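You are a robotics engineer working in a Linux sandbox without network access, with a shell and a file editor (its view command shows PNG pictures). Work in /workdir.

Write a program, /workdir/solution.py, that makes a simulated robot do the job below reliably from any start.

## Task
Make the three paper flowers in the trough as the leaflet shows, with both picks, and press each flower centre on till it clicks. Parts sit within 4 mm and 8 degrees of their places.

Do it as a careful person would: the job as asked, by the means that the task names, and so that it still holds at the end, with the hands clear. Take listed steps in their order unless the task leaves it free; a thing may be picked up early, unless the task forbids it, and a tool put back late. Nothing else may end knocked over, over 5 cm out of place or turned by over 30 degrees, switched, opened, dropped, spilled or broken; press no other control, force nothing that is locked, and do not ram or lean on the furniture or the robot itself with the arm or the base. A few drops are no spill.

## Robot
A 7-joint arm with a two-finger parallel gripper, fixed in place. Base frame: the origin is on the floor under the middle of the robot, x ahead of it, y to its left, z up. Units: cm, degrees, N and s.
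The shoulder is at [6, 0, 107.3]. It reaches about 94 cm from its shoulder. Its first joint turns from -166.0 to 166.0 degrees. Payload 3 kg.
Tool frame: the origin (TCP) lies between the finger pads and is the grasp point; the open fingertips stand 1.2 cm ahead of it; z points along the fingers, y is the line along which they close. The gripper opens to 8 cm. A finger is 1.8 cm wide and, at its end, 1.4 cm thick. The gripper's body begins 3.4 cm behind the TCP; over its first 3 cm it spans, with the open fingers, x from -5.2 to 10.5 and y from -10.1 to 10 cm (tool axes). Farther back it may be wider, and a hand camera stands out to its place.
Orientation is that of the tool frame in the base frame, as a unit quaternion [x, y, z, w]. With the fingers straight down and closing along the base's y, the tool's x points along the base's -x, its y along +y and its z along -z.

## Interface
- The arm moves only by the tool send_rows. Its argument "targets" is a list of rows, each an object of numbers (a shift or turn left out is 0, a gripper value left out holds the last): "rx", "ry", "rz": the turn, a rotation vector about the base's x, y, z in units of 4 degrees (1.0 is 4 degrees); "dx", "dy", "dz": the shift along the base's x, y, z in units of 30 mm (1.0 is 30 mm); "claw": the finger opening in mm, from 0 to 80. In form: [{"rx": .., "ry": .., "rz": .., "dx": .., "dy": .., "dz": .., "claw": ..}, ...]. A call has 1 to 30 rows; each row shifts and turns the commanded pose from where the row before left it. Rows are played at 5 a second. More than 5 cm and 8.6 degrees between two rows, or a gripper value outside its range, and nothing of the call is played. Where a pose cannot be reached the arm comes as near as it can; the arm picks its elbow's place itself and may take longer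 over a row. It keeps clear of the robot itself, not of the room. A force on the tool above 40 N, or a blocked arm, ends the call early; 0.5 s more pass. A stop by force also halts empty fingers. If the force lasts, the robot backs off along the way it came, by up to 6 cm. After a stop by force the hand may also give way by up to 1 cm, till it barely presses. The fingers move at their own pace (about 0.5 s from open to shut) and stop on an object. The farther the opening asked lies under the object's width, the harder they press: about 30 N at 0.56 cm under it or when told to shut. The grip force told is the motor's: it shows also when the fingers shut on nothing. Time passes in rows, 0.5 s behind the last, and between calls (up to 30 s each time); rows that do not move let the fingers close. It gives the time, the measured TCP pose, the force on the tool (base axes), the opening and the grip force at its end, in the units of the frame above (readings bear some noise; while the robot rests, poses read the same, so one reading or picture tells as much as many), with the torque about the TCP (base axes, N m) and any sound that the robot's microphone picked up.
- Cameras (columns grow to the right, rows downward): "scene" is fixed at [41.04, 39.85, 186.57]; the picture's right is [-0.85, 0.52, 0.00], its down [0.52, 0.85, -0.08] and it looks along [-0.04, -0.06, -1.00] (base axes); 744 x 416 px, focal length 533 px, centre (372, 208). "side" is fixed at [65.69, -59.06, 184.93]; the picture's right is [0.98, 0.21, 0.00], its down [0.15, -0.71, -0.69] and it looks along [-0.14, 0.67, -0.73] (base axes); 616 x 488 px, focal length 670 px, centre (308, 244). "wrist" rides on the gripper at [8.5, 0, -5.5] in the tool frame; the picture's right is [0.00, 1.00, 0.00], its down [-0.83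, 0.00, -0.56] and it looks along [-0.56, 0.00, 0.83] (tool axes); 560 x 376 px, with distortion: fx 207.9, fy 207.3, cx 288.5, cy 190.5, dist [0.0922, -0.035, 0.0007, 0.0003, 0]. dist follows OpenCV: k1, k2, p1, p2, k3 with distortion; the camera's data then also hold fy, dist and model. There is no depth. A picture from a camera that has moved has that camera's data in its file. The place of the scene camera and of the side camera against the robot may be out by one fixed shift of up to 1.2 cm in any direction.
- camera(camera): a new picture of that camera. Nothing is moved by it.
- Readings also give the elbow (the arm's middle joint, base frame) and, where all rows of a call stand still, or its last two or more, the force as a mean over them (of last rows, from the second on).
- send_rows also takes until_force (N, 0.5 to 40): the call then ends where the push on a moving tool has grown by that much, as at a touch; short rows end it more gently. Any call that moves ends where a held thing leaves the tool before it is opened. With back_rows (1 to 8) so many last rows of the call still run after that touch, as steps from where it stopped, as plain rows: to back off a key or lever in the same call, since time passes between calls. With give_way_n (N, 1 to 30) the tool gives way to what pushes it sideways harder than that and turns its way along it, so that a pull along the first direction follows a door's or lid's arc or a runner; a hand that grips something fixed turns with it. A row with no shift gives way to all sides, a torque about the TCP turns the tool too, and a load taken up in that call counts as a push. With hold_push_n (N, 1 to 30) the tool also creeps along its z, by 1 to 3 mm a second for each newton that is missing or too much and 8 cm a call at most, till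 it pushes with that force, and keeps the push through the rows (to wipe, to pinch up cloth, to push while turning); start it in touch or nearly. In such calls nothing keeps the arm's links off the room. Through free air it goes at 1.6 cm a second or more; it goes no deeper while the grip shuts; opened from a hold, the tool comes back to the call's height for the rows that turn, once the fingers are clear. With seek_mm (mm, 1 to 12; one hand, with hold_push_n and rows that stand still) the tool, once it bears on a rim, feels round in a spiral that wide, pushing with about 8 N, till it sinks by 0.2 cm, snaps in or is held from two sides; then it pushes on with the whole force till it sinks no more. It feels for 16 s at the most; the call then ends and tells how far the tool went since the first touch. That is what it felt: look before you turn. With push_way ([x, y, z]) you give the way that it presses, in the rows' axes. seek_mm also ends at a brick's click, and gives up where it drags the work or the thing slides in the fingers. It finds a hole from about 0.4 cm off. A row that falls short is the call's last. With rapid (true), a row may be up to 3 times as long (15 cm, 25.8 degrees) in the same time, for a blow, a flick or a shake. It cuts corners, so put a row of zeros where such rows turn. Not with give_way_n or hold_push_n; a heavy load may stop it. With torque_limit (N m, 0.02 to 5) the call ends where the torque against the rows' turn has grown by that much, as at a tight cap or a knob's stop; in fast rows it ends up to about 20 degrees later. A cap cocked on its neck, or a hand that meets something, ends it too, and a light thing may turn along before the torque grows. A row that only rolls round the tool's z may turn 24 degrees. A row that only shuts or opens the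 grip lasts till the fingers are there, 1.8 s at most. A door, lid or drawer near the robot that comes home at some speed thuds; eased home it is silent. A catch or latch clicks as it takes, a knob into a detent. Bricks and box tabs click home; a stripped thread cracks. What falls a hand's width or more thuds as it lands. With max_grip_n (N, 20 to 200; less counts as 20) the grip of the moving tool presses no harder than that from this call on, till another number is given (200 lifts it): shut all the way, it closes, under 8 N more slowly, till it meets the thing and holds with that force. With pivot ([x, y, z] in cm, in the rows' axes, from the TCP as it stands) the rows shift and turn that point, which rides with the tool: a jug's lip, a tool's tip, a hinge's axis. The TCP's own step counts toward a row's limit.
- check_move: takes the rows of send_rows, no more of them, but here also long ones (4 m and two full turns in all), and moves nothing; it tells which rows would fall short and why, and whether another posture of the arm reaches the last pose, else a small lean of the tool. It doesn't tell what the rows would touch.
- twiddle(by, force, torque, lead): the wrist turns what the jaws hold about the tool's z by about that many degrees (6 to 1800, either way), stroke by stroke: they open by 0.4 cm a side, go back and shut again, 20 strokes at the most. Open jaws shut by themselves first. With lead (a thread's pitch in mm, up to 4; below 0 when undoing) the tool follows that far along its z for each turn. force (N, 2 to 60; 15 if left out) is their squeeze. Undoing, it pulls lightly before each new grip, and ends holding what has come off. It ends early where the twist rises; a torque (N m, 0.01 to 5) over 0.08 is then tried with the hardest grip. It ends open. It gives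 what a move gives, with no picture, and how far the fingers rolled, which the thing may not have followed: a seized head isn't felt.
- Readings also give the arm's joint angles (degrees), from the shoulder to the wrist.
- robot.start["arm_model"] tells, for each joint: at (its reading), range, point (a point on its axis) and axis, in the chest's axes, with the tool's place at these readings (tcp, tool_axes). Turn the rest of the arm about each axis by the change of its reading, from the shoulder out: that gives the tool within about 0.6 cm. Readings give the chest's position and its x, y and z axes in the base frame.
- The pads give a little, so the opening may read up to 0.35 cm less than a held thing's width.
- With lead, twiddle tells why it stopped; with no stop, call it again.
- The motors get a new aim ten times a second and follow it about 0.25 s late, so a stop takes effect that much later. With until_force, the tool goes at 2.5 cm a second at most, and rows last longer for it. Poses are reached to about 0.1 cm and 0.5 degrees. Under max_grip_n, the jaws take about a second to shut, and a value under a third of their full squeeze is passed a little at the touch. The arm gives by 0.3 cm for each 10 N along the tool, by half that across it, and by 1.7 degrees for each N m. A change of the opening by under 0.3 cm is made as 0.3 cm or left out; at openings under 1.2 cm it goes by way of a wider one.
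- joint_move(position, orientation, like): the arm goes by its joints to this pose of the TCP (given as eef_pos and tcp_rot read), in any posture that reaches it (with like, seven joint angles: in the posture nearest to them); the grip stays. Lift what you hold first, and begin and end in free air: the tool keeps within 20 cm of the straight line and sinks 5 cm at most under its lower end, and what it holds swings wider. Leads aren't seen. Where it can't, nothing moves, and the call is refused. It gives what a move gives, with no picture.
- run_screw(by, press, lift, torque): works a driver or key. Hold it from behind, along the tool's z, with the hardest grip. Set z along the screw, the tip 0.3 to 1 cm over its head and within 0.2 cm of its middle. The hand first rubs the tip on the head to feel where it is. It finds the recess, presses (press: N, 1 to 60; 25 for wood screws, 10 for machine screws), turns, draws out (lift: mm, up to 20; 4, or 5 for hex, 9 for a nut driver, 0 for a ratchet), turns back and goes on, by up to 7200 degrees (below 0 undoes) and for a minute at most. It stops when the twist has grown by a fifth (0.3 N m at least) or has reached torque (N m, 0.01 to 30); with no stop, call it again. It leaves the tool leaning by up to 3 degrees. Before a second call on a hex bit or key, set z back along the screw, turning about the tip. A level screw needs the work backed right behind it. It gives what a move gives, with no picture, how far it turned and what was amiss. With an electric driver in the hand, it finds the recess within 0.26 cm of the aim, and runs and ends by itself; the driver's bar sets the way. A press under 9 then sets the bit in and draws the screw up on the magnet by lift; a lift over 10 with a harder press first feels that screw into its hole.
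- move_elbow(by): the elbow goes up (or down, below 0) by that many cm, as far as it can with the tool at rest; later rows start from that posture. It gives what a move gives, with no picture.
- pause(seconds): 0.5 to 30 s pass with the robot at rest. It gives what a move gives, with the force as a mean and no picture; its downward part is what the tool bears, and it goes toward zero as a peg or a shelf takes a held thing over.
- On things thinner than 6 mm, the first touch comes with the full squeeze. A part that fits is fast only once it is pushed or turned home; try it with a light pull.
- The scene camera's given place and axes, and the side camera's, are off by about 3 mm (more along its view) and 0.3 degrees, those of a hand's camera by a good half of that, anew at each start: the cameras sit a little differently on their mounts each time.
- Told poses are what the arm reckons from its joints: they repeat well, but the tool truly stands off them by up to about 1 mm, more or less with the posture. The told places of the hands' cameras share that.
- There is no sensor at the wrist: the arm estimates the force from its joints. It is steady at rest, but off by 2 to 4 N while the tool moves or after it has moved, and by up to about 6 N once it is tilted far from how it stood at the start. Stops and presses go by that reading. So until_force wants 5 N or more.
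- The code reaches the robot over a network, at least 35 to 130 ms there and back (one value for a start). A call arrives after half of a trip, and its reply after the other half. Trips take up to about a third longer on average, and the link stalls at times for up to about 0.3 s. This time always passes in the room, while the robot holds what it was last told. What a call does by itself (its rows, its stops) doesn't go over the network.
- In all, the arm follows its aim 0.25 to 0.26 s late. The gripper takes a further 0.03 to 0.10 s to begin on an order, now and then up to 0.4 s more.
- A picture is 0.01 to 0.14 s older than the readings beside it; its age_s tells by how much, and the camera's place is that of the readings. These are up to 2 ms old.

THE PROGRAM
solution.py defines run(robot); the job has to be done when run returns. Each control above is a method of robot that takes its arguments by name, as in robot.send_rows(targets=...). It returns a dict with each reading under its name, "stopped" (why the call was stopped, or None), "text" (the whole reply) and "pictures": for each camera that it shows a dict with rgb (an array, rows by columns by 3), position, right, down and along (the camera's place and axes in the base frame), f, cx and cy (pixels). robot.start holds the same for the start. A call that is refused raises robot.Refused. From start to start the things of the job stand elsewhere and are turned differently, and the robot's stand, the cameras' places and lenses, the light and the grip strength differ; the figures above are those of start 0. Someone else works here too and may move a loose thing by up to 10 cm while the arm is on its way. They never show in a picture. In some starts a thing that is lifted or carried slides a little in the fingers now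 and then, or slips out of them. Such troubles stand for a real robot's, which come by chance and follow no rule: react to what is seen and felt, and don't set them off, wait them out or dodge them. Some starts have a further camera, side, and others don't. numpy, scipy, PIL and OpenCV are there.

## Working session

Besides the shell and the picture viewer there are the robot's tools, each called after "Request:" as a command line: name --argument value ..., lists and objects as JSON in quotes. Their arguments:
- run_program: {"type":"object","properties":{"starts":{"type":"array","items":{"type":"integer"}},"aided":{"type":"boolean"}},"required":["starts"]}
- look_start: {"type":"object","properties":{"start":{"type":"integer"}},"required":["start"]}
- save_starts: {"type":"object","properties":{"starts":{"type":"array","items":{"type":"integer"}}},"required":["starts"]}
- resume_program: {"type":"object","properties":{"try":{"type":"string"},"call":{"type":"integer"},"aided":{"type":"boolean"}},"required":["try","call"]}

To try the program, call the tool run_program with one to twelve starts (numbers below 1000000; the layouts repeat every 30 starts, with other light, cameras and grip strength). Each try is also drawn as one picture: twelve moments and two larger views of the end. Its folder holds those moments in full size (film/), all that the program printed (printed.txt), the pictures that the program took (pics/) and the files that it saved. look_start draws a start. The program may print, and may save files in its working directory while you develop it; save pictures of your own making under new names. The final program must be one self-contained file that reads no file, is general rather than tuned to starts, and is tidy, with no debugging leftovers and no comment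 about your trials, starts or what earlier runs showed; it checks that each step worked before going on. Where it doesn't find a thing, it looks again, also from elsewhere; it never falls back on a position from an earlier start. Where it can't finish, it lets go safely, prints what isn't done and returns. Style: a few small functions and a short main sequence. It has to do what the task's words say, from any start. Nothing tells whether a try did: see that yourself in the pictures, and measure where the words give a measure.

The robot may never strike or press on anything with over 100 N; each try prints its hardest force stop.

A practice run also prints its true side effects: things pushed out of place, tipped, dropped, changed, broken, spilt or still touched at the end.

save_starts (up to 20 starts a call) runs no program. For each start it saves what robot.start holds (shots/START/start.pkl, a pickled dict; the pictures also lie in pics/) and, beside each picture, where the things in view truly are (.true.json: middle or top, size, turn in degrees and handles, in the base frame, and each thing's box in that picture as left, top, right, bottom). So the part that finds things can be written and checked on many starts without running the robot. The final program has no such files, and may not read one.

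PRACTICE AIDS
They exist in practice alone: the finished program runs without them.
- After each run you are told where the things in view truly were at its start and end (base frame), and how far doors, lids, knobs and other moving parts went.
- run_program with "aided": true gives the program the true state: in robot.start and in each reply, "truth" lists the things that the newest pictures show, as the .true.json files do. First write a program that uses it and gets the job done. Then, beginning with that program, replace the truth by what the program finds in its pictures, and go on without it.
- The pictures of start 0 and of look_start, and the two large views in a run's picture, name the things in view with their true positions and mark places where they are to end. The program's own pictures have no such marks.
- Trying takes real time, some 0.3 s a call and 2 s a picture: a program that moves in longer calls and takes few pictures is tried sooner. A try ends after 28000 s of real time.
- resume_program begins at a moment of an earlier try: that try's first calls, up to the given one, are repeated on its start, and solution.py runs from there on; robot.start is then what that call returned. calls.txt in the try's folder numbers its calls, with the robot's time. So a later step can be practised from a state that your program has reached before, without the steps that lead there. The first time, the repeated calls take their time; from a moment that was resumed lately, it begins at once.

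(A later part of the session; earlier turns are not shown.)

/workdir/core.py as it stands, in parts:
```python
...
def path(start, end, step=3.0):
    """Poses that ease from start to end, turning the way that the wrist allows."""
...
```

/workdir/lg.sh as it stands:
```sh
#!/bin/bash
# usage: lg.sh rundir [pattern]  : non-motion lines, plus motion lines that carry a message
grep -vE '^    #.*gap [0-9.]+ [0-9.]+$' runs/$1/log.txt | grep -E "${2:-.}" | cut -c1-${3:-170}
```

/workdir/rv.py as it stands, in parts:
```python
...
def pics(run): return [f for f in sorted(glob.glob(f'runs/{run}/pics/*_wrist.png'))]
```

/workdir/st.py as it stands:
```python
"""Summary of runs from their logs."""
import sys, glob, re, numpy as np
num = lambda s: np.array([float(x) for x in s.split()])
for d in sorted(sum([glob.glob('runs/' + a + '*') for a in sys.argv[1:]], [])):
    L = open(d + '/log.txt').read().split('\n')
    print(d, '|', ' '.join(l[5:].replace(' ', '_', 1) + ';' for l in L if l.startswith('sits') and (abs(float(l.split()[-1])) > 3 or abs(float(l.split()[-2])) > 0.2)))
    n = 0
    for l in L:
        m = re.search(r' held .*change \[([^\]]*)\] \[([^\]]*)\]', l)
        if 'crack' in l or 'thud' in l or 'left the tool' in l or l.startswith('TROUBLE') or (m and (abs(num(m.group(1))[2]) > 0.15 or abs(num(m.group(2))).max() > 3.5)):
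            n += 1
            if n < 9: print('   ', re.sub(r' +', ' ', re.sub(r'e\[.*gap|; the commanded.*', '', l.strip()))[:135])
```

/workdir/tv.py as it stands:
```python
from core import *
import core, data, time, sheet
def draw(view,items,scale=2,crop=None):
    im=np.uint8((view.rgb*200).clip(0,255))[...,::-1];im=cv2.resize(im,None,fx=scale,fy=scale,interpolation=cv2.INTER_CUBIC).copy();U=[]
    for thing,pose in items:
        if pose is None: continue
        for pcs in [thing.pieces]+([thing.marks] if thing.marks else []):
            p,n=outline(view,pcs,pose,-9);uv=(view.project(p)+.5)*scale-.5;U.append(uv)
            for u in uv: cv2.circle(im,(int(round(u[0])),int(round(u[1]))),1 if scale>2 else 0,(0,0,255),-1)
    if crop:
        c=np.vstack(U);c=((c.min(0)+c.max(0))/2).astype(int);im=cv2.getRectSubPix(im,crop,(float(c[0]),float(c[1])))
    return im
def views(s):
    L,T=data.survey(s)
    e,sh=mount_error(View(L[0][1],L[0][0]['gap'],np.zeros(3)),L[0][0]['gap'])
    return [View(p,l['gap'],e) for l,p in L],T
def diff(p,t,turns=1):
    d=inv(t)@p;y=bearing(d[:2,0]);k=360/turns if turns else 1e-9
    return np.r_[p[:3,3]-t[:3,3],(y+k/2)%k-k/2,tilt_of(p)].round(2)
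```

Request:
run_program --starts '[0,3,9,16,19,21]' --aided true

```text
start 0: the program ran to its end; ended at 815 s after 669 calls; force stops 0; side effects: none; picture: runs/034_start0/film.png
truly, at the start (base frame, cm): flower trough middle [50.8, 32.3, 77.4], turned -110.0 degrees; short stem middle [77.1, 15.6, 79.9], turned -45.0 degrees; leaf pair middle [26.1, 41.4, 76.7], turned -56.0 degrees; large petal ring middle [32.8, 59.7, 76.9], turned -46.0 degrees; small petal ring middle [32.2, 47.3, 76.8], turned -46.0 degrees; long stem middle [81.7, 11.0, 81.4], turned -45.0 degrees; leaf pair middle [20.2, 47.5, 76.7], turned -41.0 degrees; large petal ring middle [26.9, 65.8, 76.9], turned -46.0 degrees; small petal ring middle [26.3, 53.4, 76.8], turned -46.0 degrees; medium stem middle [72.6, 20.2, 80.6], turned -45.0 degrees; leaf pair middle [14.3, 53.7, 76.7], turned -26.0 degrees; large petal ring middle [38.8, 53.5, 76.9], turned -46.0 degrees; small petal ring middle [20.5, 59.5, 76.8], turned -46.0 degrees; heart pick middle [73.3, 6.8, 78.3], turned -45.0 degrees; butterfly pick middle [68.0, 12.1, 78.3], turned -45.0 degrees; flower centre middle [59.8, 3.0, 76.3], turned 115.0 degrees
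truly, at the end (base frame, cm): flower trough middle [50.8, 32.3, 77.4], turned -110.0 degrees; short stem middle [53.9, 39.1, 81.5], turned 8.0 degrees; leaf pair middle [53.9, 39.1, 81.5], turned -88.0 degrees; large petal ring middle [53.9, 39.1, 83.9], turned -111.0 degrees; small petal ring middle [53.9, 39.1, 84.7], turned -51.0 degrees; long stem middle [51.4, 32.1, 83.0], turned -17.0 degrees; leaf pair middle [51.4, 32.1, 81.5], turned -83.0 degrees; large petal ring middle [51.4, 32.0, 86.9], turned -70.0 degrees; small petal ring middle [51.4, 32.0, 87.7], turned -62.0 degrees; medium stem middle [48.8, 25.0, 82.2], turned -35.0 degrees; leaf pair middle [48.8, 25.0, 81.5], turned -89.0 degrees; large petal ring middle [48.8, 24.9, 85.4], turned -110.0 degrees; small petal ring middle [48.8, 25.0, 86.2], turned 179.0 degrees; heart pick middle [50.2, 36.5, 79.9], turned 71.0 degrees; butterfly pick middle [47.7, 29.4, 79.9], turned 70.0 degrees; flower centre middle [53.9, 39.1, 85.9], turned 154.0 degrees
calls 669 pics 172 cpu 58 done 17

start 3: the program ran to its end; ended at 439 s after 305 calls; force stops 0; side effects: none; picture: runs/034_start3/film.png
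truly, at the start (base frame, cm): flower trough middle [53.8, 40.3, 77.4], turned 171.0 degrees; short stem middle [77.0, 22.0, 79.9], turned -46.0 degrees; leaf pair middle [31.0, 46.7, 76.7], turned -55.0 degrees; large petal ring middle [37.5, 65.0, 76.9], turned -45.0 degrees; small petal ring middle [37.1, 52.6, 76.8], turned -45.0 degrees; long stem middle [81.5, 17.3, 81.4], turned -46.0 degrees; leaf pair middle [25.0, 52.7, 76.7], turned -40.0 degrees; large petal ring middle [31.5, 71.1, 76.9], turned -45.0 degrees; small petal ring middle [31.1, 58.7, 76.8], turned -45.0 degrees; medium stem middle [72.5, 26.6, 80.6], turned -46.0 degrees; leaf pair middle [19.1, 58.8, 76.7], turned -25.0 degrees; large petal ring middle [43.5, 58.9, 76.9], turned -45.0 degrees; small petal ring middle [25.2, 64.7, 76.8], turned -45.0 degrees; heart pick middle [73.0, 13.2, 78.3], turned -46.0 degrees; butterfly pick middle [67.7, 18.6, 78.3], turned -46.0 degrees; flower centre middle [90.7, 11.9, 75.8], turned -64.0 degrees
truly, at the end (base frame, cm): flower trough middle [53.8, 40.3, 77.4], turned 171.0 degrees; short stem middle [61.1, 38.6, 81.5], turned -70.0 degrees; leaf pair middle [61.1, 38.6, 81.5], turned 9.0 degrees; large petal ring middle [37.5, 65.0, 76.9], turned -45.0 degrees; small petal ring middle [37.1, 52.6, 76.8], turned -45.0 degrees; long stem middle [53.7, 39.7, 83.0], turned -25.0 degrees; leaf pair middle [25.4, 49.9, 75.9], turned 6.0 degrees; large petal ring middle [31.5, 71.1, 76.9], turned -45.0 degrees; small petal ring middle [31.1, 58.7, 76.8], turned -45.0 degrees; medium stem middle [46.3, 40.9, 82.2], turned 22.0 degrees; leaf pair middle [19.1, 58.8, 76.7], turned -25.0 degrees; large petal ring middle [43.5, 58.9, 76.9], turned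 -45.0 degrees; small petal ring middle [25.2, 64.7, 76.8], turned -45.0 degrees; heart pick middle [57.8, 41.7, 79.9], turned -9.0 degrees; butterfly pick middle [50.4, 42.9, 79.9], turned -9.0 degrees; flower centre middle [90.7, 11.9, 75.8], turned -64.0 degrees
Trying again: the green leaves is not in the hand
Trying again: no room to take the green leaves
Trying again: no room to take the green leaves
Trying again: no room to take the green leaves
Trying again: no room to take the green leaves
Trying again: no room to take the green leaves
Trying again: no room to take the green leaves
Trying again: no room to take the green leaves
Trying again: no room to take the green leaves
Not done (the green leaves could not be set): green leaves, green leaves, pink ring, yellow ring, blue ring, white ring, orange ring, purple ring, yellow centre, brown centre, cream centre
calls 305 pics 87 cpu 20 done 6

start 9: the program ran to its end; ended at 1264 s after 905 calls; force stops 0; side effects: none; picture: runs/034_start9/film.png
truly, at the start (base frame, cm): flower trough middle [56.1, 28.0, 77.4], turned 70.0 degrees; short stem middle [82.1, 20.1, 79.9], turned -49.0 degrees; leaf pair middle [28.3, 45.1, 76.7], turned -63.0 degrees; large petal ring middle [37.3, 62.4, 76.9], turned -53.0 degrees; small petal ring middle [35.1, 50.2, 76.8], turned -53.0 degrees; long stem middle [86.3, 15.3, 81.4], turned -49.0 degrees; leaf pair middle [23.2, 51.9, 76.7], turned -48.0 degrees; large petal ring middle [32.2, 69.2, 76.9], turned -53.0 degrees; small petal ring middle [30.1, 57.0, 76.8], turned -53.0 degrees; medium stem middle [77.8, 25.0, 80.6], turned -49.0 degrees; leaf pair middle [18.2, 58.8, 76.7], turned -33.0 degrees; large petal ring middle [42.4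, 55.5, 76.9], turned -53.0 degrees; small petal ring middle [25.0, 63.8, 76.8], turned -53.0 degrees; heart pick middle [77.6, 11.6, 78.3], turned -49.0 degrees; butterfly pick middle [72.7, 17.2, 78.3], turned -49.0 degrees; flower centre middle [82.6, 10.1, 76.3], turned -92.0 degrees
truly, at the end (base frame, cm): flower trough middle [56.1, 28.0, 77.4], turned 70.0 degrees; short stem middle [53.0, 21.2, 81.5], turned -5.0 degrees; leaf pair middle [53.0, 21.1, 81.5], turned -90.0 degrees; large petal ring middle [53.0, 21.1, 83.9], turned -110.0 degrees; small petal ring middle [53.0, 21.1, 84.7], turned -111.0 degrees; long stem middle [55.6, 28.2, 83.0], turned -26.0 degrees; leaf pair middle [55.6, 28.2, 81.5], turned -87.0 degrees; large petal ring middle [55.6, 28.2, 86.9], turned -107.0 degrees; small petal ring middle [55.6, 28.2, 87.7], turned -154.0 degrees; medium stem middle [58.1, 35.3, 82.2], turned -6.0 degrees; leaf pair middle [58.1, 35.3, 81.5], turned -90.0 degrees; large petal ring middle [58.1, 35.2, 85.4], turned -81.0 degrees; small petal ring middle [58.1, 35.2, 86.2], turned -58.0 degrees; heart pick middle [56.7, 23.8, 79.9], turned -110.0 degrees; butterfly pick middle [59.3, 30.9, 79.9], turned 70.0 degrees; flower centre middle [53.0, 21.2, 85.9], turned -37.0 degrees
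Trying again: the dark green stem did not go in
Trying again: the white ring did not go on
Trying again: the white ring did not go on
Trying again: no room to take the cream centre
Trying again: no room to take the cream centre
Trying again: the place of the cream centre was lost from sight
Trying again: the place of the cream centre was lost from sight
Trying again: the place of the cream centre was lost from sight
Trying again: the place of the cream centre was lost from sight
calls 905 pics 261 cpu 102 done 17

start 16: the program ran to its end; ended at 770 s after 616 calls; force stops 0; side effects: flowers inner broken; picture: runs/034_start16/film.png
truly, at the start (base frame, cm): flower trough middle [38.4, 32.1, 77.4], turned -50.0 degrees; short stem middle [69.7, 21.6, 79.9], turned -42.0 degrees; leaf pair middle [20.4, 47.3, 76.7], turned -58.0 degrees; large petal ring middle [27.7, 65.3, 76.9], turned -48.0 degrees; small petal ring middle [26.7, 53.0, 76.8], turned -48.0 degrees; long stem middle [74.6, 17.2, 81.4], turned -42.0 degrees; leaf pair middle [14.7, 53.6, 76.7], turned -43.0 degrees; large petal ring middle [22.0, 71.6, 76.9], turned -48.0 degrees; small petal ring middle [21.0, 59.3, 76.8], turned -48.0 degrees; medium stem middle [64.9, 25.9, 80.6], turned -42.0 degrees; leaf pair middle [9.0, 59.9, 76.7], turned -28.0 degrees; large petal ring middle [33.5, 59.0, 76.9], turned -48.0 degrees; small petal ring middle [15.4, 65.5, 76.8], turned -48.0 degrees; heart pick middle [66.3, 12.5, 78.3], turned -42.0 degrees; butterfly pick middle [60.7, 17.6, 78.3], turned -42.0 degrees; flower centre middle [75.3, 20.2, 76.3], turned 112.0 degrees
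truly, at the end (base frame, cm): flower trough middle [38.4, 32.1, 77.4], turned -50.0 degrees; short stem middle [34.0, 38.3, 81.5], turned -6.0 degrees; leaf pair middle [34.0, 38.3, 81.5], turned 150.0 degrees; large petal ring middle [34.0, 38.3, 83.9], turned -50.0 degrees; small petal ring middle [34.0, 38.3, 84.7], turned -50.0 degrees; long stem middle [38.8, 32.5, 83.0], turned -5.0 degrees; leaf pair middle [43.7, 26.8, 81.5], turned -30.0 degrees; large petal ring middle [38.9, 32.6, 86.9], turned -122.0 degrees; small petal ring middle [38.9, 32.6, 87.7], turned -94.0 degrees; medium stem middle [43.7, 26.8, 82.2], turned -34.0 degrees; leaf pair middle [38.8, 32.5, 81.5], turned -30.0 degrees; large petal ring middle [43.7, 26.7, 85.4], turned -50.0 degrees; small petal ring middle [43.6, 26.7, 86.2], turned -122.0 degrees; heart pick middle [34.4, 33.7, 79.9], turned -50.0 degrees; butterfly pick middle [39.3, 28.0, 79.9], turned -50.0 degrees; flower centre middle [34.0, 38.3, 85.9], turned 165.0 degrees
calls 616 pics 163 cpu 49 done 17

start 19: the program ran to its end; ended at 362 s after 298 calls; force stops 0; side effects: none; picture: runs/034_start19/film.png
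truly, at the start (base frame, cm): flower trough middle [58.3, 39.9, 77.4], turned -81.0 degrees; short stem middle [83.9, 22.6, 79.9], turned -53.0 degrees; leaf pair middle [36.6, 47.2, 76.7], turned -53.0 degrees; large petal ring middle [42.4, 65.8, 76.9], turned -43.0 degrees; small petal ring middle [42.4, 53.4, 76.8], turned -43.0 degrees; long stem middle [87.8, 17.4, 81.4], turned -53.0 degrees; leaf pair middle [30.4, 53.0, 76.7], turned -38.0 degrees; large petal ring middle [36.2, 71.6, 76.9], turned -43.0 degrees; small petal ring middle [36.2, 59.2, 76.8], turned -43.0 degrees; medium stem middle [79.9, 27.8, 80.6], turned -53.0 degrees; leaf pair middle [24.2, 58.9, 76.7], turned -23.0 degrees; large petal ring middle [48.6, 59.9, 76.9], turned -43.0 degrees; small petal ring middle [30.1, 65.0, 76.8], turned -43.0 degrees; heart pick middle [78.8, 14.4, 78.3], turned -53.0 degrees; butterfly pick middle [74.3, 20.3, 78.3], turned -53.0 degrees; flower centre middle [90.3, 9.4, 76.3], turned -115.0 degrees
truly, at the end (base frame, cm): flower trough middle [58.3, 39.9, 77.4], turned -81.0 degrees; short stem middle [83.8, 22.6, 79.9], turned -52.0 degrees; leaf pair middle [36.6, 47.2, 76.7], turned -53.0 degrees; large petal ring middle [42.4, 65.8, 76.9], turned -43.0 degrees; small petal ring middle [42.4, 53.4, 76.8], turned -43.0 degrees; long stem middle [58.9, 40.0, 83.0], turned 21.0 degrees; leaf pair middle [30.4, 53.0, 76.7], turned -38.0 degrees; large petal ring middle [36.2, 71.6, 76.9], turned -43.0 degrees; small petal ring middle [36.2, 59.2, 76.8], turned -43.0 degrees; medium stem middle [60.0, 32.5, 82.3], turned 24.0 degrees; leaf pair middle [24.2, 58.9, 76.7], turned -23.0 degrees; large petal ring middle [48.6, 59.9, 76.9],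 turned -43.0 degrees; small petal ring middle [30.1, 65.0, 76.8], turned -43.0 degrees; heart pick middle [55.7, 43.3, 79.9], turned -81.0 degrees; butterfly pick middle [56.9, 35.9, 79.9], turned -81.0 degrees; flower centre middle [90.3, 9.4, 76.3], turned -115.0 degrees
Trying again: the dark green stem did not go in
Trying again: the dark green stem did not go in
Trying again: the place of the light green stem was lost from sight
Trying again: the place of the light green stem was lost from sight
Trying again: the place of the light green stem was lost from sight
Trying again: the place of the light green stem was lost from sight
Trying again: the place of the light green stem was lost from sight
Trying again: the place of the light green stem was lost from sight
Trying again: the place of the light green stem was lost from sight
Trying again: the place of the light green stem was lost from sight
Trying again: the place of the light green stem was lost from sight
Not done (the light green stem could not be set): light green stem, green leaves, green leaves, green leaves, pink ring, yellow ring, blue ring, white ring, orange ring, purple ring, yellow centre, brown centre, cream centre
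calls 298 pics 89 cpu 14 done 4

start 21: the program ran to its end; ended at 837 s after 620 calls; force stops 0; side effects: none; picture: runs/034_start21/film.png
truly, at the start (base frame, cm): flower trough middle [49.0, 37.5, 77.4], turned -126.0 degrees; short stem middle [76.2, 16.6, 79.9], turned -44.0 degrees; leaf pair middle [30.1, 40.6, 76.7], turned -55.0 degrees; large petal ring middle [36.6, 58.9, 76.9], turned -45.0 degrees; small petal ring middle [36.2, 46.6, 76.8], turned -45.0 degrees; long stem middle [80.8, 12.0, 81.4], turned -44.0 degrees; leaf pair middle [24.1, 46.6, 76.7], turned -40.0 degrees; large petal ring middle [30.6, 65.0, 76.9], turned -45.0 degrees; small petal ring middle [30.2, 52.6, 76.8], turned -45.0 degrees; medium stem middle [71.5, 21.1, 80.6], turned -44.0 degrees; leaf pair middle [18.1, 52.6, 76.7], turned -25.0 degrees; large petal ring middle [42.6, 52.8, 76.9], turned -45.0 degrees; small petal ring middle [24.2, 58.6, 76.8], turned -45.0 degrees; heart pick middle [72.4, 7.7, 78.3], turned -44.0 degrees; butterfly pick middle [67.0, 13.0, 78.3], turned -44.0 degrees; flower centre middle [81.9, 27.8, 75.8], turned 164.0 degrees
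truly, at the end (base frame, cm): flower trough middle [49.0, 37.5, 77.4], turned -126.0 degrees; short stem middle [53.8, 43.2, 81.5], turned -17.0 degrees; leaf pair middle [53.8, 43.2, 81.5], turned -103.0 degrees; large petal ring middle [53.9, 43.2, 83.9], turned -125.0 degrees; small petal ring middle [53.9, 43.3, 84.7], turned -62.0 degrees; long stem middle [49.5, 37.1, 83.0], turned -17.0 degrees; leaf pair middle [45.1, 31.0, 81.5], turned -102.0 degrees; large petal ring middle [49.5, 37.2, 86.9], turned -88.0 degrees; small petal ring middle [49.5, 37.2, 87.7], turned -80.0 degrees; medium stem middle [45.1, 31.1, 82.2], turned -37.0 degrees; leaf pair middle [49.5, 37.1, 81.5], turned -105.0 degrees; large petal ring middle [45.0, 31.0, 85.4], turned -124.0 degrees; small petal ring middle [45.1, 31.0, 86.2], turned -125.0 degrees; heart pick middle [49.6, 41.7, 79.9], turned 55.0 degrees; butterfly pick middle [45.2, 35.6, 79.9], turned 55.0 degrees; flower centre middle [81.9, 27.8, 75.8], turned 164.0 degrees
Trying again: no room to take the yellow centre
Trying again: no room to take the yellow centre
Trying again: no room to take the yellow centre
Trying again: no room to take the yellow centre
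Trying again: no room to take the yellow centre
Trying again: no room to take the yellow centre
Trying again: no room to take the yellow centre
Trying again: no room to take the yellow centre
Trying again: no room to take the yellow centre
Not done (the yellow centre could not be set): yellow centre, brown centre, cream centre
calls 620 pics 176 cpu 63 done 14
```

```bash
cd /workdir && python3 st.py 034 && ./lg.sh 034_start19 . 200 | sed -n '40,140p'
```

```text
runs/034_start0 | green_leaves 0.01 3.5;
    #443 t550 n1 [20.54 59.6 78. ] h115 3.33 2.1 stopped in row 1: the held thing left the tool
    #446 t552 n4 [20.53 59.6 78.76] h115 3.36 6.0 stopped in row 2: the held thing left the tool
runs/034_start16 | 
    #321 t399 n1 [22. 71.6 77.61] h150 5.34 1.3 stopped in row 1: the held thing left the tool
    p96 held blue ring 0.84 [0.02 0.06 1.53] change [ 0.02 -0.04 0.22] [ 1.49 1.91 -0.61] | err [0. 0.02 0.06] yaw -0.3 true tilt 2
    #448 t547 n1 [15.25 65.57 77.94] h150 3.69 0.1 heard: crack stopped in row 1: the held thing left the tool
runs/034_start19 | 
    TROUBLE the dark green stem did not go in
    TROUBLE the dark green stem did not go in
    TROUBLE the place of the light green stem was lost from sight
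    TROUBLE the place of the light green stem was lost from sight
    TROUBLE the place of the light green stem was lost from sight
    TROUBLE the place of the light green stem was lost from sight
    TROUBLE the place of the light green stem was lost from sight
    TROUBLE the place of the light green stem was lost from sight
runs/034_start21 | green_leaves 0.01 -6.9; green_leaves 0.06 3.7; white_ring -0.05 3.8; orange_ring -0.43 0.9;
    p48 held green leaves 0.98 [-0. 0.01 1.35] change [0.02 0. 0.06] [1.36 2.06 8.08] | err [ 0.15 0.04 -0.02] yaw -0.8 true tilt 1
    #409 t514 n1 [36.37 46.38 78.06] h104 3.62 3.3 stopped in row 1: the held thing left the tool
    #446 t554 n1 [30.32 52.52 77.96] h89 3.84 0.1 stopped in row 1: the held thing left the tool
    TROUBLE no room to take the yellow centre
    TROUBLE no room to take the yellow centre
    TROUBLE no room to take the yellow centre
    TROUBLE no room to take the yellow centre
    TROUBLE no room to take the yellow centre
runs/034_start3 | 
    p44 held green leaves 0.98 [ 0.06 -0.01 1.2 ] change [ 0.02 -0.02 -0.05] [-0.99 1.34 -8.24] | err [ 0.05 -0.04 -0.05] yaw 0.7 true tilt
    #201 t259 n4 [25.1 52.75 89.42] h140 0.69 0.0 stopped in row 3: the held thing left the tool
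    p54 held green leaves 0.00 [-0.18 0. 1.25] change [-0.23 0. -0.02] [ -0. -20. -0.]
    TROUBLE the green leaves is not in the hand
    p55 held green leaves 0.00 [-0.18 0. 0.95] change [-0.23 0. -0.32] [ -0. -20. -0.]
    TROUBLE no room to take the green leaves
    TROUBLE no room to take the green leaves
    TROUBLE no room to take the green leaves
runs/034_start9 | green_leaves -0.01 6.6; pink_ring -0.21 -0.2; orange_ring -0.14 8.7;
    TROUBLE the dark green stem did not go in
    p118 held white ring 0.50 [-0.37 -0.02 1.17] change [-0.38 -0. -0.54] [ 1.07 -20.08 0.81] | err [0.15 0.18 0.49] yaw 0.4 true tilt 0
    TROUBLE the white ring did not go on
    p119 held white ring 0.59 [-0.17 -0. 1.82] change [0.2 0.01 0.65] [-0.77 18.96 0.66] | err [ 0.12 0.18 -0.11] yaw 0.2 true tilt 0
    p124 held white ring 0.60 [-0.41 -0.01 1.82] change [-0.24 -0.02 -0. ] [ 0.73 -11.64 -0.07] | err [ 0.17 0.18 -0.15] yaw -1.3 true tilt
    TROUBLE the white ring did not go on
    TROUBLE no room to take the cream centre
    TROUBLE no room to take the cream centre
 p17 close teal pick 0.90 [74.3  20.18 75.48] yaw 127.1 tilt 0.3 | err [ 0.   -0.11  0.04] yaw 0.1 true tilt 0
 p18 rest teal pick 1.00 [0.1  0.07 5.47] change [0.1  0.07 0.  ] | err [-0.07 -0.16 -0.06] yaw -0.9 true tilt 1
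 p19 held teal pick 0.97 [0.02 0.08 5.49] change [-0.09  0.01  0.02] [-0.21 -1.    0.24] | err [ 0.01 -0.11 -0.02] yaw -1.6 true tilt 1
 p19 base trough 0.76 [58.35 39.64 75.02] yaw -81.3 tilt 0.0 | err [ 0.05 -0.27  0.03] yaw -0.3 true tilt 0
 p20 held teal pick 0.99 [0.02 0.09 5.47] change [ 0.    0.01 -0.01] [-0.04  0.04 -0.45] | err [-0.01 -0.07 -0.01] yaw -0.9 true tilt 1
 p20 base trough 0.84 [58.35 39.67 75.06] yaw -81.3 tilt 0.0 | err [ 0.05 -0.23  0.07] yaw -0.3 true tilt 0
miss [-0.06  0.03  0.03] [-0.07  0.32 -0.32]
 p21 held teal pick 0.99 [0.03 0.09 5.47] change [ 0.01  0.   -0.  ] [-0.    0.07 -0.1 ] | err [ 0.   -0.11  0.04] yaw -0.8 true tilt 1
 p21 base trough 0.83 [58.34 39.65 75.09] yaw -81.3 tilt 0.0 | err [ 0.04 -0.25  0.1 ] yaw -0.3 true tilt 0
miss [0.02 0.05 0.01] [-0.07  0.23 -0.45]
 p22 held teal pick 0.98 [0.03 0.09 5.47] change [0. 0. 0.] [-0.03  0.03 -0.1 ] | err [ 0.02 -0.13  0.04] yaw -0.7 true tilt 1
 p22 base trough 0.84 [58.35 39.67 75.05] yaw -81.3 tilt 0.1 | err [ 0.05 -0.24  0.06] yaw -0.3 true tilt 0
miss [ 0.02 -0.02 -0.03] [-0.07  0.21 -0.55]
    #68 t86 n9 [57.   35.74 83.24] h10 e[0. 0. 0.] F[0.5, 0.9, -0.4] gap 2.67 17.6 stopped in row 8: the force on the tool changed by as much as was asked; the commanded pose now lies on the ro
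 p23 base trough 0.80 [58.37 39.7  74.97] yaw -81.3 tilt 0.0 | err [ 0.07 -0.2  -0.01] yaw -0.3 true tilt 0
 p23 check teal pick 0.84 [56.96 35.69 77.06] yaw -82.8 tilt 0.7 | err [ 0.04 -0.18 -0.08] yaw -1.8 true tilt 0
sits teal pick -0.01 -1.6
 p24 racks 0.93 [77.97 15.27 74.97] yaw 127.2 tilt 0.0 
 p24 found dark green stem 0.22 [88.31 17.22 75.47] yaw 127.2 tilt 0.0 | err [ 0.51 -0.18 -0.03] yaw -0.0 true tilt 0
 p24 found light brown stem 0.45 [80.32 27.79 75.47] yaw 127.2 tilt 0.0 | err [ 0.42 -0.01  0.02] yaw -0.0 true tilt 0
 p24 found light green stem 0.43 [83.92 22.31 75.47] yaw 127.2 tilt 0.0 | err [ 0.02 -0.29 -0.03] yaw -0.0 true tilt 0
#78 PLAN dark green stem 2.48 heading 7 lean 21
 p25 close dark green stem 0.99 [87.82 17.25 75.47] yaw 128.0 tilt 0.2 | err [ 0.02 -0.13 -0.03] yaw 0.0 true tilt 0
 p26 close dark green stem 0.98 [87.76 17.29 75.48] yaw 127.6 tilt 0.2 | err [-0.02 -0.11 -0.02] yaw -0.0 true tilt 0
 p27 rest dark green stem 0.84 [3.37 0.07 8.82] change [0.   0.07 0.  ] | err [-0.01 -0.02 -0.02] yaw 0.0 true tilt 1
 p28 held dark green stem 0.95 [3.24 0.03 8.9 ] change [-0.13 -0.04  0.08] [ 0.01 -0.94 -0.34] | err [ 0.04 -0.06 -0.05] yaw -0.0 true tilt 0
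 p28 base trough 0.87 [58.38 39.73 74.92] yaw -81.5 tilt 0.0 | err [ 0.08 -0.17 -0.07] yaw -0.5 true tilt 0
 p29 held dark green stem 0.86 [3.21 0.02 8.94] change [-0.03 -0.02  0.04] [ 0.09 -0.23 -0.06] | err [ 0.05 -0.07 -0.03] yaw 0.0 true tilt 1
 p29 base trough 0.93 [58.35 39.64 75.07] yaw -81.5 tilt 0.0 | err [ 0.05 -0.26  0.08] yaw -0.5 true tilt 0
miss [-0.13 -0.06  0.1 ] [-0.46  0.27 -0.26]
 p30 held dark green stem 0.84 [3.24 0.01 8.92] change [ 0.03 -0.01 -0.02] [ 0.01  0.24 -0.06] | err [ 0.08 -0.05 -0.07] yaw -0.0 true tilt 1
 p30 base trough 0.93 [58.35 39.67 75.04] yaw -81.6 tilt 0.0 | err [ 0.05 -0.23  0.05] yaw -0.6 true tilt 0
miss [0.03 0.08 0.01] [-0.22  0.29 -0.35]
 p31 held dark green stem 0.87 [3.19 0.01 8.97] change [-0.05 -0.01  0.05] [ 0.06 -0.33  0.03] | err [ 0.08  0.04 -0.07] yaw -0.0 true tilt 1
 p31 base trough 0.94 [58.32 39.63 75.08] yaw -81.6 tilt 0.0 | err [ 0.02 -0.27  0.1 ] yaw -0.6 true tilt 0
miss [-0.   -0.18  0.05] [-0.55  0.35 -0.33]
 p32 held dark green stem 0.86 [3.18 0.   9.01] change [-0.01 -0.01  0.04] [ 0.02 -0.09 -0.04] | err [ 0.03  0.04 -0.15] yaw 0.0 true tilt 1
 p32 base trough 0.92 [58.34 39.65 75.05] yaw -81.6 tilt 0.0 | err [ 0.04 -0.25  0.07] yaw -0.6 true tilt 0
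miss [-0.03  0.04  0.  ] [-0.61  0.39 -0.33]
 p33 held dark green stem 0.86 [ 3.17 -0.    9.02] change [-0.01 -0.    0.01] [ 0.01 -0.1  -0.01] | err [ 0.12 -0.   -0.17] yaw -0.0 true tilt 1
 p33 base trough 0.93 [58.35 39.65 75.04] yaw -81.6 tilt 0.0 | err [ 0.05 -0.25  0.06] yaw -0.6 true tilt 0
miss [-0.02 -0.03  0.02] [-0.71  0.42 -0.32]
    #107 t130 n9 [58.89 39.66 88.98] h84 e[0. 0. 0.] F[0.0, 0.6, 2.0] gap 0.6 19.8 stopped in row 5: the force on the tool changed by as much as was asked; the commanded pose now lies on the ro
TROUBLE the dark green stem did not go in
 p34 held dark green stem 0.84 [3.21 0.04 8.98] change [ 0.05  0.04 -0.04] [-0.2   0.31  0.14] | err [ 0.03  0.   -0.16] yaw 0.0 true tilt 1
 p35 held dark green stem 0.96 [3.27 0.02 8.87] change [ 0.06 -0.01 -0.11] [ 0.04  0.4  -0.09] | err [ 0.1   0.01 -0.02] yaw 0.0 true tilt 2
 p35 base trough 0.86 [58.38 39.75 74.97] yaw -81.4 tilt 0.0 | err [ 0.08 -0.15 -0.02] yaw -0.4 true tilt 0
 p36 held dark green stem 0.93 [3.24 0.02 8.88] change [-0.03 -0.    0.01] [-0.16 -0.18 -0.22] | err [ 0.05  0.01 -0.04] yaw 0.0 true tilt 1
 p36 base trough 0.93 [58.34 39.69 75.05] yaw -81.6 tilt 0.0 | err [ 0.04 -0.21  0.07] yaw -0.6 true tilt 0
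miss [-0.01 -0.05  0.09] [-0.2  -0.02 -0.15]
 p37 held dark green stem 0.92 [3.24 0.02 8.89] change [-0.   -0.    0.01] [-0.   -0.02 -0.05] | err [ 0.09  0.   -0.06] yaw -0.0 true tilt 1
 p37 base trough 0.93 [58.32 39.68 75.06] yaw -81.6 tilt 0.0 | err [ 0.02 -0.22  0.07] yaw -0.6 true tilt 0
miss [ 0.03 -0.06  0.01] [-0.22 -0.03 -0.19]
 p38 held dark green stem 0.92 [3.24 0.01 8.89] change [ 0.   -0.01  0.  ] [ 0.05  0.02 -0.02] | err [ 0.07  0.01 -0.03] yaw -0.0 true tilt 1
 p38 base trough 0.92 [58.32 39.66 75.08] yaw -81.6 tilt 0.0 | err [ 0.02 -0.24  0.1 ] yaw -0.6 true tilt 0
miss [-0.06  0.01  0.02] [-0.19  0.04 -0.19]
 p39 held dark green stem 0.93 [3.23 0.01 8.91] change [-0.01 -0.    0.02] [ 0.04 -0.08 -0.01] | err [ 0.09  0.03 -0.02] yaw -0.0 true tilt 1
 p39 base trough 0.92 [58.33 39.67 75.07] yaw -81.6 tilt 0.0 | err [ 0.03 -0.23  0.09] yaw -0.6 true tilt 0
miss [ 0.02  0.   -0.01] [-0.26  0.1  -0.17]
    #124 t149 n9 [58.85 39.74 88.94] h83 e[0. 0. 0.] F[0.5, 0.4, -1.5] gap 0.62 19.7 stopped in row 6: the force on the tool changed by as much as was asked; the commanded pose now lies on the ro
TROUBLE the dark green stem did not go in
 p40 held dark green stem 0.90 [3.35 0.06 8.85] change [ 0.12  0.06 -0.06] [-0.15  0.84  0.38] | err [ 0.07 -0.01 -0.1 ] yaw -0.0 true tilt 2
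 p41 held dark green stem 0.95 [3.35 0.05 8.84] change [-0.01 -0.01 -0.01] [ 0.08 -0.04 -0.06] | err [ 0.02 -0.03 -0.08] yaw 0.0 true tilt 2
 p41 base trough 0.88 [58.38 39.72 74.99] yaw -81.4 tilt 0.0 | err [ 0.08 -0.18  0.  ] yaw -0.4 true tilt 0
 p42 held dark green stem 0.88 [3.32 0.03 8.86] change [-0.02 -0.02  0.02] [ 0.06 -0.17 -0.14] | err [ 0.04  0.03 -0.08] yaw -0.0 true tilt 1
 p42 base trough 0.95 [58.33 39.64 75.09] yaw -81.6 tilt 0.0 | err [ 0.03 -0.26  0.1 ] yaw -0.6 true tilt 0
miss [-0.15 -0.14  0.07] [-0.48  0.25 -0.35]
 p43 held dark green stem 0.87 [3.33 0.02 8.86] change [ 0.01 -0.   -0.  ] [-0.    0.08 -0.05] | err [ 0.06 -0.03 -0.13] yaw 0.0 true tilt 1
 p43 base trough 0.93 [58.33 39.65 75.08] yaw -81.6 tilt 0.0 | err [ 0.03 -0.25  0.09] yaw -0.6 true tilt 0
miss [0.03 0.02 0.01] [-0.41  0.29 -0.46]
 p44 held dark green stem 0.86 [3.38 0.01 8.81] change [ 0.05 -0.02 -0.04] [ 0.11  0.32 -0.06] | err [ 0.05 -0.07 -0.07] yaw -0.0 true tilt 2
 p44 base trough 0.93 [58.34 39.67 75.05] yaw -81.6 tilt 0.0 | err [ 0.04 -0.23  0.07] yaw -0.6 true tilt 0
miss [0.09 0.14 0.02] [ 0.24 -0.03 -0.44]
 p45 held dark green stem 0.87 [3.33 0.   8.86] change [-0.05 -0.    0.05] [ 0.   -0.36 -0.02] | err [ 0.06  0.02 -0.09] yaw 0.0 true tilt 2
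 p45 base trough 0.94 [58.33 39.66 75.08] yaw -81.6 tilt 0.0 | err [ 0.03 -0.24  0.09] yaw -0.6 true tilt 0
miss [-0.04 -0.09 -0.03] [-0.13  0.02 -0.5 ]
 p46 held dark green stem 0.84 [3.31 0.   8.91] change [-0.02 -0.    0.05] [ 0.   -0.14 -0.03] | err [ 0.04  0.05 -0.13] yaw 0.0 true tilt 2
 p46 base trough 0.94 [58.32 39.65 75.06] yaw -81.7 tilt 0.0 | err [ 0.02 -0.24  0.07] yaw -0.7 true tilt 0
miss [-0.02 -0.04  0.09] [-0.26  0.04 -0.57]
 p47 base trough 0.87 [58.38 39.74 74.99] yaw -81.4 tilt 0.0 | err [ 0.08 -0.16  0.01] yaw -0.4 true tilt 0
 p47 check dark green stem 0.94 [58.97 39.83 77.05] yaw -80.9 tilt 0.5 | err [ 0.12 -0.15 -0.05] yaw -0.0 true tilt 0
sits dark green stem -0.04 0.0
 p48 racks 0.94 [77.93 15.28 74.96] yaw 127.2 tilt 0.0 
 p48 found light brown stem 0.45 [80.28 27.8  75.46] yaw 127.2 tilt 0.0 | err [0.38 0.   0.01] yaw -0.0 true tilt 0
 p48 found light green stem 0.41 [84.09 22.38 75.46] yaw 127.2 tilt 0.0 | err [ 0.19 -0.22 -0.04] yaw -0.0 true tilt 0
#155 PLAN light brown stem 1.10 heading 22 lean 7
 p49 close light brown stem 0.94 [79.99 27.61 75.46] yaw 127.6 tilt 0.1 | err [ 0.1  -0.18  0.01] yaw -0.0 true tilt 0
 p50 close light brown stem 0.93 [79.92 27.64 75.52] yaw 127.1 tilt 0.1 | err [ 0.03 -0.16  0.07] yaw -0.0 true tilt 0
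 p51 rest light brown stem 0.94 [0.93 0.03 7.76] change [-0.02  0.03  0.  ] | err [-0.07 -0.03 -0.03] yaw -0.0 true tilt 0
 p52 held light brown stem 0.90 [ 0.78 -0.    7.85] change [-0.14 -0.03  0.09] [ 0.08 -1.15 -0.21] | err [ 0.06  0.01 -0.04] yaw 0.0 true tilt 0
 p52 base trough 0.95 [58.39 39.76 74.96] yaw -81.4 tilt 0.0 | err [ 0.09 -0.14 -0.03] yaw -0.4 true tilt 0
 p53 held light brown stem 0.96 [ 0.84 -0.01  7.83] change [ 0.06 -0.01 -0.03] [ 0.1   0.46 -0.  ] | err [ 0.1  -0.1   0.01] yaw 0.0 true tilt 1
 p53 base trough 0.98 [58.37 39.77 75.  ] yaw -81.5 tilt 0.0 | err [ 0.07 -0.12  0.01] yaw -0.5 true tilt 0
miss [-0.02  0.08  0.04] [ 0.33  0.08 -0.32]
 p54 held light brown stem 0.95 [ 0.86 -0.01  7.82] change [ 0.02 -0.   -0.01] [ 0.02  0.14 -0.03] | err [ 0.02 -0.12  0.02] yaw -0.0 true tilt 1
 p54 base trough 0.98 [58.39 39.79 74.99] yaw -81.5 tilt 0.0 | err [ 0.09 -0.11  0.01] yaw -0.5 true tilt 0
miss [-0.05  0.01  0.02] [ 0.47  0.14 -0.41]
 p55 held light brown stem 0.96 [ 0.81 -0.01  7.83] change [-0.05 -0.    0.  ] [ 0.02 -0.38 -0.04] | err [ 0.1  -0.07 -0.04] yaw 0.0 true tilt 1
 p55 base trough 0.98 [58.39 39.8  74.99] yaw -81.5 tilt 0.0 | err [ 0.09 -0.1   0.01] yaw -0.5 true tilt 0
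miss [-0.02 -0.05 -0.02] [ 0.08  0.11 -0.44]
 p56 held light brown stem 0.93 [ 0.85 -0.02  7.82] change [ 0.04 -0.   -0.01] [ 0.01  0.29 -0.02] | err [ 0.02 -0.06 -0.07] yaw -0.0 true tilt 1
```

```bash
cd /workdir && ./lg.sh 034_start19 . 200 | sed -n '140,175p'; ls runs/034_start19 | tail -40; grep -n -B3 -A12 "#107 " runs/034_start19/log.txt | cut -c1-220
```

```text
 p56 held light brown stem 0.93 [ 0.85 -0.02  7.82] change [ 0.04 -0.   -0.01] [ 0.01  0.29 -0.02] | err [ 0.02 -0.06 -0.07] yaw -0.0 true tilt 1
 p56 base trough 0.98 [58.37 39.77 74.99] yaw -81.5 tilt 0.0 | err [ 0.07 -0.13  0.01] yaw -0.5 true tilt 0
miss [0.03 0.03 0.01] [ 0.37  0.16 -0.44]
 p57 held light brown stem 0.94 [ 0.81 -0.02  7.82] change [-0.04 -0.    0.  ] [ 0.   -0.3  -0.01] | err [ 0.01 -0.02 -0.04] yaw -0.0 true tilt 1
 p57 base trough 0.98 [58.37 39.77 75.  ] yaw -81.6 tilt 0.0 | err [ 0.07 -0.12  0.02] yaw -0.6 true tilt 0
miss [ 0.04 -0.03 -0.01] [ 0.07  0.12 -0.51]
 p58 base trough 0.80 [58.35 39.61 75.04] yaw -81.3 tilt 0.1 | err [ 0.05 -0.29  0.06] yaw -0.3 true tilt 0
 p58 check light brown stem 0.91 [60.06 32.31 77.11] yaw -81.5 tilt 0.6 | err [ 0.06 -0.14 -0.04] yaw -0.0 true tilt 0
sits light brown stem -0.04 0.0
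 p59 racks 0.96 [77.95 15.28 74.96] yaw 127.2 tilt 0.0 
 p59 found light green stem 0.43 [83.91 22.31 75.46] yaw 127.2 tilt 0.0 | err [ 0.01 -0.29 -0.04] yaw 0.0 true tilt 0
#193 PLAN light green stem 1.49 heading 37 lean 14
 p60 close light green stem 0.96 [83.9  22.42 75.46] yaw 127.3 tilt 0.4 | err [ 0.01 -0.15 -0.04] yaw -0.0 true tilt 0
 p61 close light green stem 0.86 [83.88 22.42 75.49] yaw 127.6 tilt 0.4 | err [-0.02 -0.15 -0.01] yaw -0.0 true tilt 0
 p62 rest light green stem 0.92 [1.47 0.02 6.18] change [-0.    0.02 -0.  ] | err [-0.01 -0.04 -0.01] yaw 0.0 true tilt 0
 p63 held light green stem 0.92 [1.32 0.01 6.27] change [-0.15 -0.01  0.08] [ 0.05 -1.56 -0.09] | err [ 0.07 -0.11  0.01] yaw 0.0 true tilt 0
 p63 base trough 0.58 [58.38 39.77 74.95] yaw -81.4 tilt 0.0 | err [ 0.08 -0.13 -0.03] yaw -0.4 true tilt 0
 p64 held light green stem 0.88 [ 1.3  -0.02  6.28] change [-0.02 -0.03  0.01] [ 0.17 -0.22 -0.18] | err [ 0.06 -0.1  -0.05] yaw 0.0 true tilt 2
 p64 base trough 0.24 [58.26 39.62 75.15] yaw -81.6 tilt 0.2 | err [-0.04 -0.28  0.16] yaw -0.6 true tilt 0
TROUBLE the place of the light green stem was lost from sight
 p65 held light green stem 0.88 [ 1.29 -0.02  6.28] change [-0.  0.  0.] [-0.01 -0.02 -0.05] | err [ 0.06 -0.1  -0.05] yaw 0.0 true tilt 2
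 p66 held light green stem 0.92 [ 1.31 -0.    6.28] change [ 0.01  0.01 -0.  ] [-0.08  0.12 -0.02] | err [ 0.06 -0.1  -0.01] yaw -0.0 true tilt 2
 p66 base trough 0.61 [58.37 39.79 74.92] yaw -81.4 tilt 0.0 | err [ 0.07 -0.11 -0.07] yaw -0.4 true tilt 0
 p67 held light green stem 0.87 [ 1.3  -0.02  6.28] change [-0.   -0.02  0.  ] [ 0.1  -0.02 -0.12] | err [ 0.04 -0.01  0.02] yaw -0.0 true tilt 2
 p67 base trough 0.24 [58.25 39.64 75.15] yaw -81.6 tilt 0.1 | err [-0.05 -0.25  0.17] yaw -0.6 true tilt 0
TROUBLE the place of the light green stem was lost from sight
 p68 held light green stem 0.88 [ 1.3  -0.02  6.28] change [-0.  0. -0.] [-0.01 -0.03 -0.04] | err [ 0.04 -0.01 -0.07] yaw -0.0 true tilt 2
 p69 held light green stem 0.91 [ 1.3  -0.01  6.28] change [-0.    0.01 -0.  ] [-0.09 -0.05 -0.04] | err [ 0.07 -0.04  0.03] yaw -0.0 true tilt 2
 p69 base trough 0.62 [58.43 39.83 74.88] yaw -81.4 tilt 0.0 | err [ 0.13 -0.07 -0.1 ] yaw -0.4 true tilt 0
 p70 held light green stem 0.88 [ 1.29 -0.03  6.28] change [-0.01 -0.02 -0.  ] [ 0.13 -0.06 -0.09] | err [ 0.11 -0.05 -0.04] yaw -0.0 true tilt 2
 p70 base trough 0.24 [58.27 39.68 75.08] yaw -81.6 tilt 0.1 | err [-0.03 -0.21  0.09] yaw -0.6 true tilt 0
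TROUBLE the place of the light green stem was lost from sight
 p71 held light green stem 0.87 [ 1.29 -0.03  6.28] change [-0. -0.  0.] [-0.02 -0.03 -0.05] | err [ 0.11 -0.05 -0.04] yaw -0.0 true tilt 2
 p72 held light green stem 0.90 [ 1.31 -0.02  6.27] change [ 0.02  0.01 -0.01] [-0.08  0.24  0.05] | err [ 0.04 -0.07 -0.04] yaw 0.0 true tilt 2
 p72 base trough 0.62 [58.43 39.82 74.87] yaw -81.4 tilt 0.0 | err [ 0.13 -0.08 -0.12] yaw -0.4 true tilt 0
 p73 held light green stem 0.88 [ 1.32 -0.03  6.27] change [ 0.01 -0.02 -0.  ] [ 0.08  0.1  -0.1 ] | err [ 0.1  -0.06 -0.02] yaw 0.0 true tilt 2
d069_place.jpg
d070_held.jpg
d070_place.jpg
d071_held.jpg
d072_held.jpg
d072_place.jpg
d073_held.jpg
d073_place.jpg
d074_held.jpg
d075_held.jpg
d075_place.jpg
d076_held.jpg
d076_place.jpg
d077_held.jpg
d078_held.jpg
d078_place.jpg
d079_held.jpg
d079_place.jpg
d080_held.jpg
d081_held.jpg
d081_place.jpg
d082_held.jpg
d082_place.jpg
d083_held.jpg
d084_held.jpg
d084_place.jpg
d085_held.jpg
d085_place.jpg
d086_held.jpg
d087_held.jpg
d087_place.jpg
d088_held.jpg
d088_place.jpg
d089_held.jpg
film
film.png
log.txt
pics
printed.txt
solution.py
147- p33 held dark green stem 0.86 [ 3.17 -0.    9.02] change [-0.01 -0.    0.01] [ 0.01 -0.1  -0.01] | err [ 0.12 -0.   -0.17] yaw -0.0 true tilt 1
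148- p33 base trough 0.93 [58.35 39.65 75.04] yaw -81.6 tilt 0.0 | err [ 0.05 -0.25  0.06] yaw -0.6 true tilt 0
149-miss [-0.02 -0.03  0.02] [-0.71  0.42 -0.32]
150:    #107 t130 n9 [58.89 39.66 88.98] h84 e[0. 0. 0.] F[0.0, 0.6, 2.0] gap 0.6 19.8 stopped in row 5: the force on the tool changed by as much as was asked; the commanded pose now lies on the ro
151-    #108 t131 n2 [58.72 39.7  90.15] h84 e[-0.1   0.02 -0.02] F[0.9, 0.6, -0.5] gap 0.6 20.0
152-TROUBLE the dark green stem did not go in
153- p34 held dark green stem 0.84 [3.21 0.04 8.98] change [ 0.05  0.04 -0.04] [-0.2   0.31  0.14] | err [ 0.03  0.   -0.16] yaw 0.0 true tilt 1
154-    #110 t132 n3 [58.73 39.7  94.51] h84 e[-0.09  0.02  0.01] F[-0.1, 0.6, -1.7] gap 0.6 20.2
155-    #111 t133 n2 [58.77 39.66 99.48] h84 e[-0.05 -0.02  0.  ] F[-0.1, 0.5, -1.9] gap 0.6 19.7
156-    #112 t134 n2 [ 52.89  40.38 100.  ] h84 e[-0.09 -0.03 -0.02] F[0.5, 0.9, -0.9] gap 0.6 19.8
157- p35 held dark green stem 0.96 [3.27 0.02 8.87] change [ 0.06 -0.01 -0.11] [ 0.04  0.4  -0.09] | err [ 0.1   0.01 -0.02] yaw 0.0 true tilt 2
158- p35 base trough 0.86 [58.38 39.75 74.97] yaw -81.4 tilt 0.0 | err [ 0.08 -0.15 -0.02] yaw -0.4 true tilt 0
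159-    #114 t135 n3 [58.95 39.84 99.37] h83 e[-0.02 -0.01  0.  ] F[-0.3, 0.2, -0.8] gap 0.6 19.6
160-    #115 t137 n4 [58.97 39.84 90.03] h83 e[ 0.   -0.01  0.01] F[-0.5, 0.7, -1.1] gap 0.6 20.0
161-    #116 t139 n9 [58.93 39.87 89.99] h83 e[-0.04  0.02 -0.03] F[-0.2, -0.6, -0.9] gap 0.6 20.5
162- p36 held dark green stem 0.93 [3.24 0.02 8.88] change [-0.03 -0.    0.01] [-0.16 -0.18 -0.22] | err [ 0.05  0.01 -0.04] yaw 0.0 true tilt 1
```

View /workdir/runs/034_start19/d064_place.jpg

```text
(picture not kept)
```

View /workdir/runs/034_start19/d033_place.jpg

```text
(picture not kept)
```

```bash
cd /workdir && cat rv.py && grep -n "^table" runs/034_*/log.txt | sed 's/.*\] yaw [-0-9.]* tilt [0-9.]* \[/[/' && cat > tmp/t_lost.py <<'E'
import sys; sys.path.insert(0,'/workdir')
from core import *
import rv
np.set_printoptions(suppress=True, precision=2, linewidth=200)
P = rv.pics('034_start19')
print(len(P), P[:2])
E
python3 tmp/t_lost.py
```

```text
from core import *
import json, glob
from tv import draw
def load(f, gap=8, err=np.zeros(3)):
    j = json.load(open(f.replace('.png', '.json'))); j['rgb'] = cv2.imread(f)[..., ::-1]
    return View(j, gap, np.array(err))
def pics(run): return [f for f in sorted(glob.glob(f'runs/{run}/pics/*_wrist.png'))]
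[ 0.02 -0.12  0.1 ]
[-0.03  0.04 -0.1 ]
[ 0.15 -0.04 -0.22]
[ 0.2  -0.06 -0.2 ]
[ 0.03  0.18 -0.42]
[-0.26  0.04  0.16]
90 ['runs/034_start19/pics/000_wrist.png', 'runs/034_start19/pics/003_wrist.png']
```

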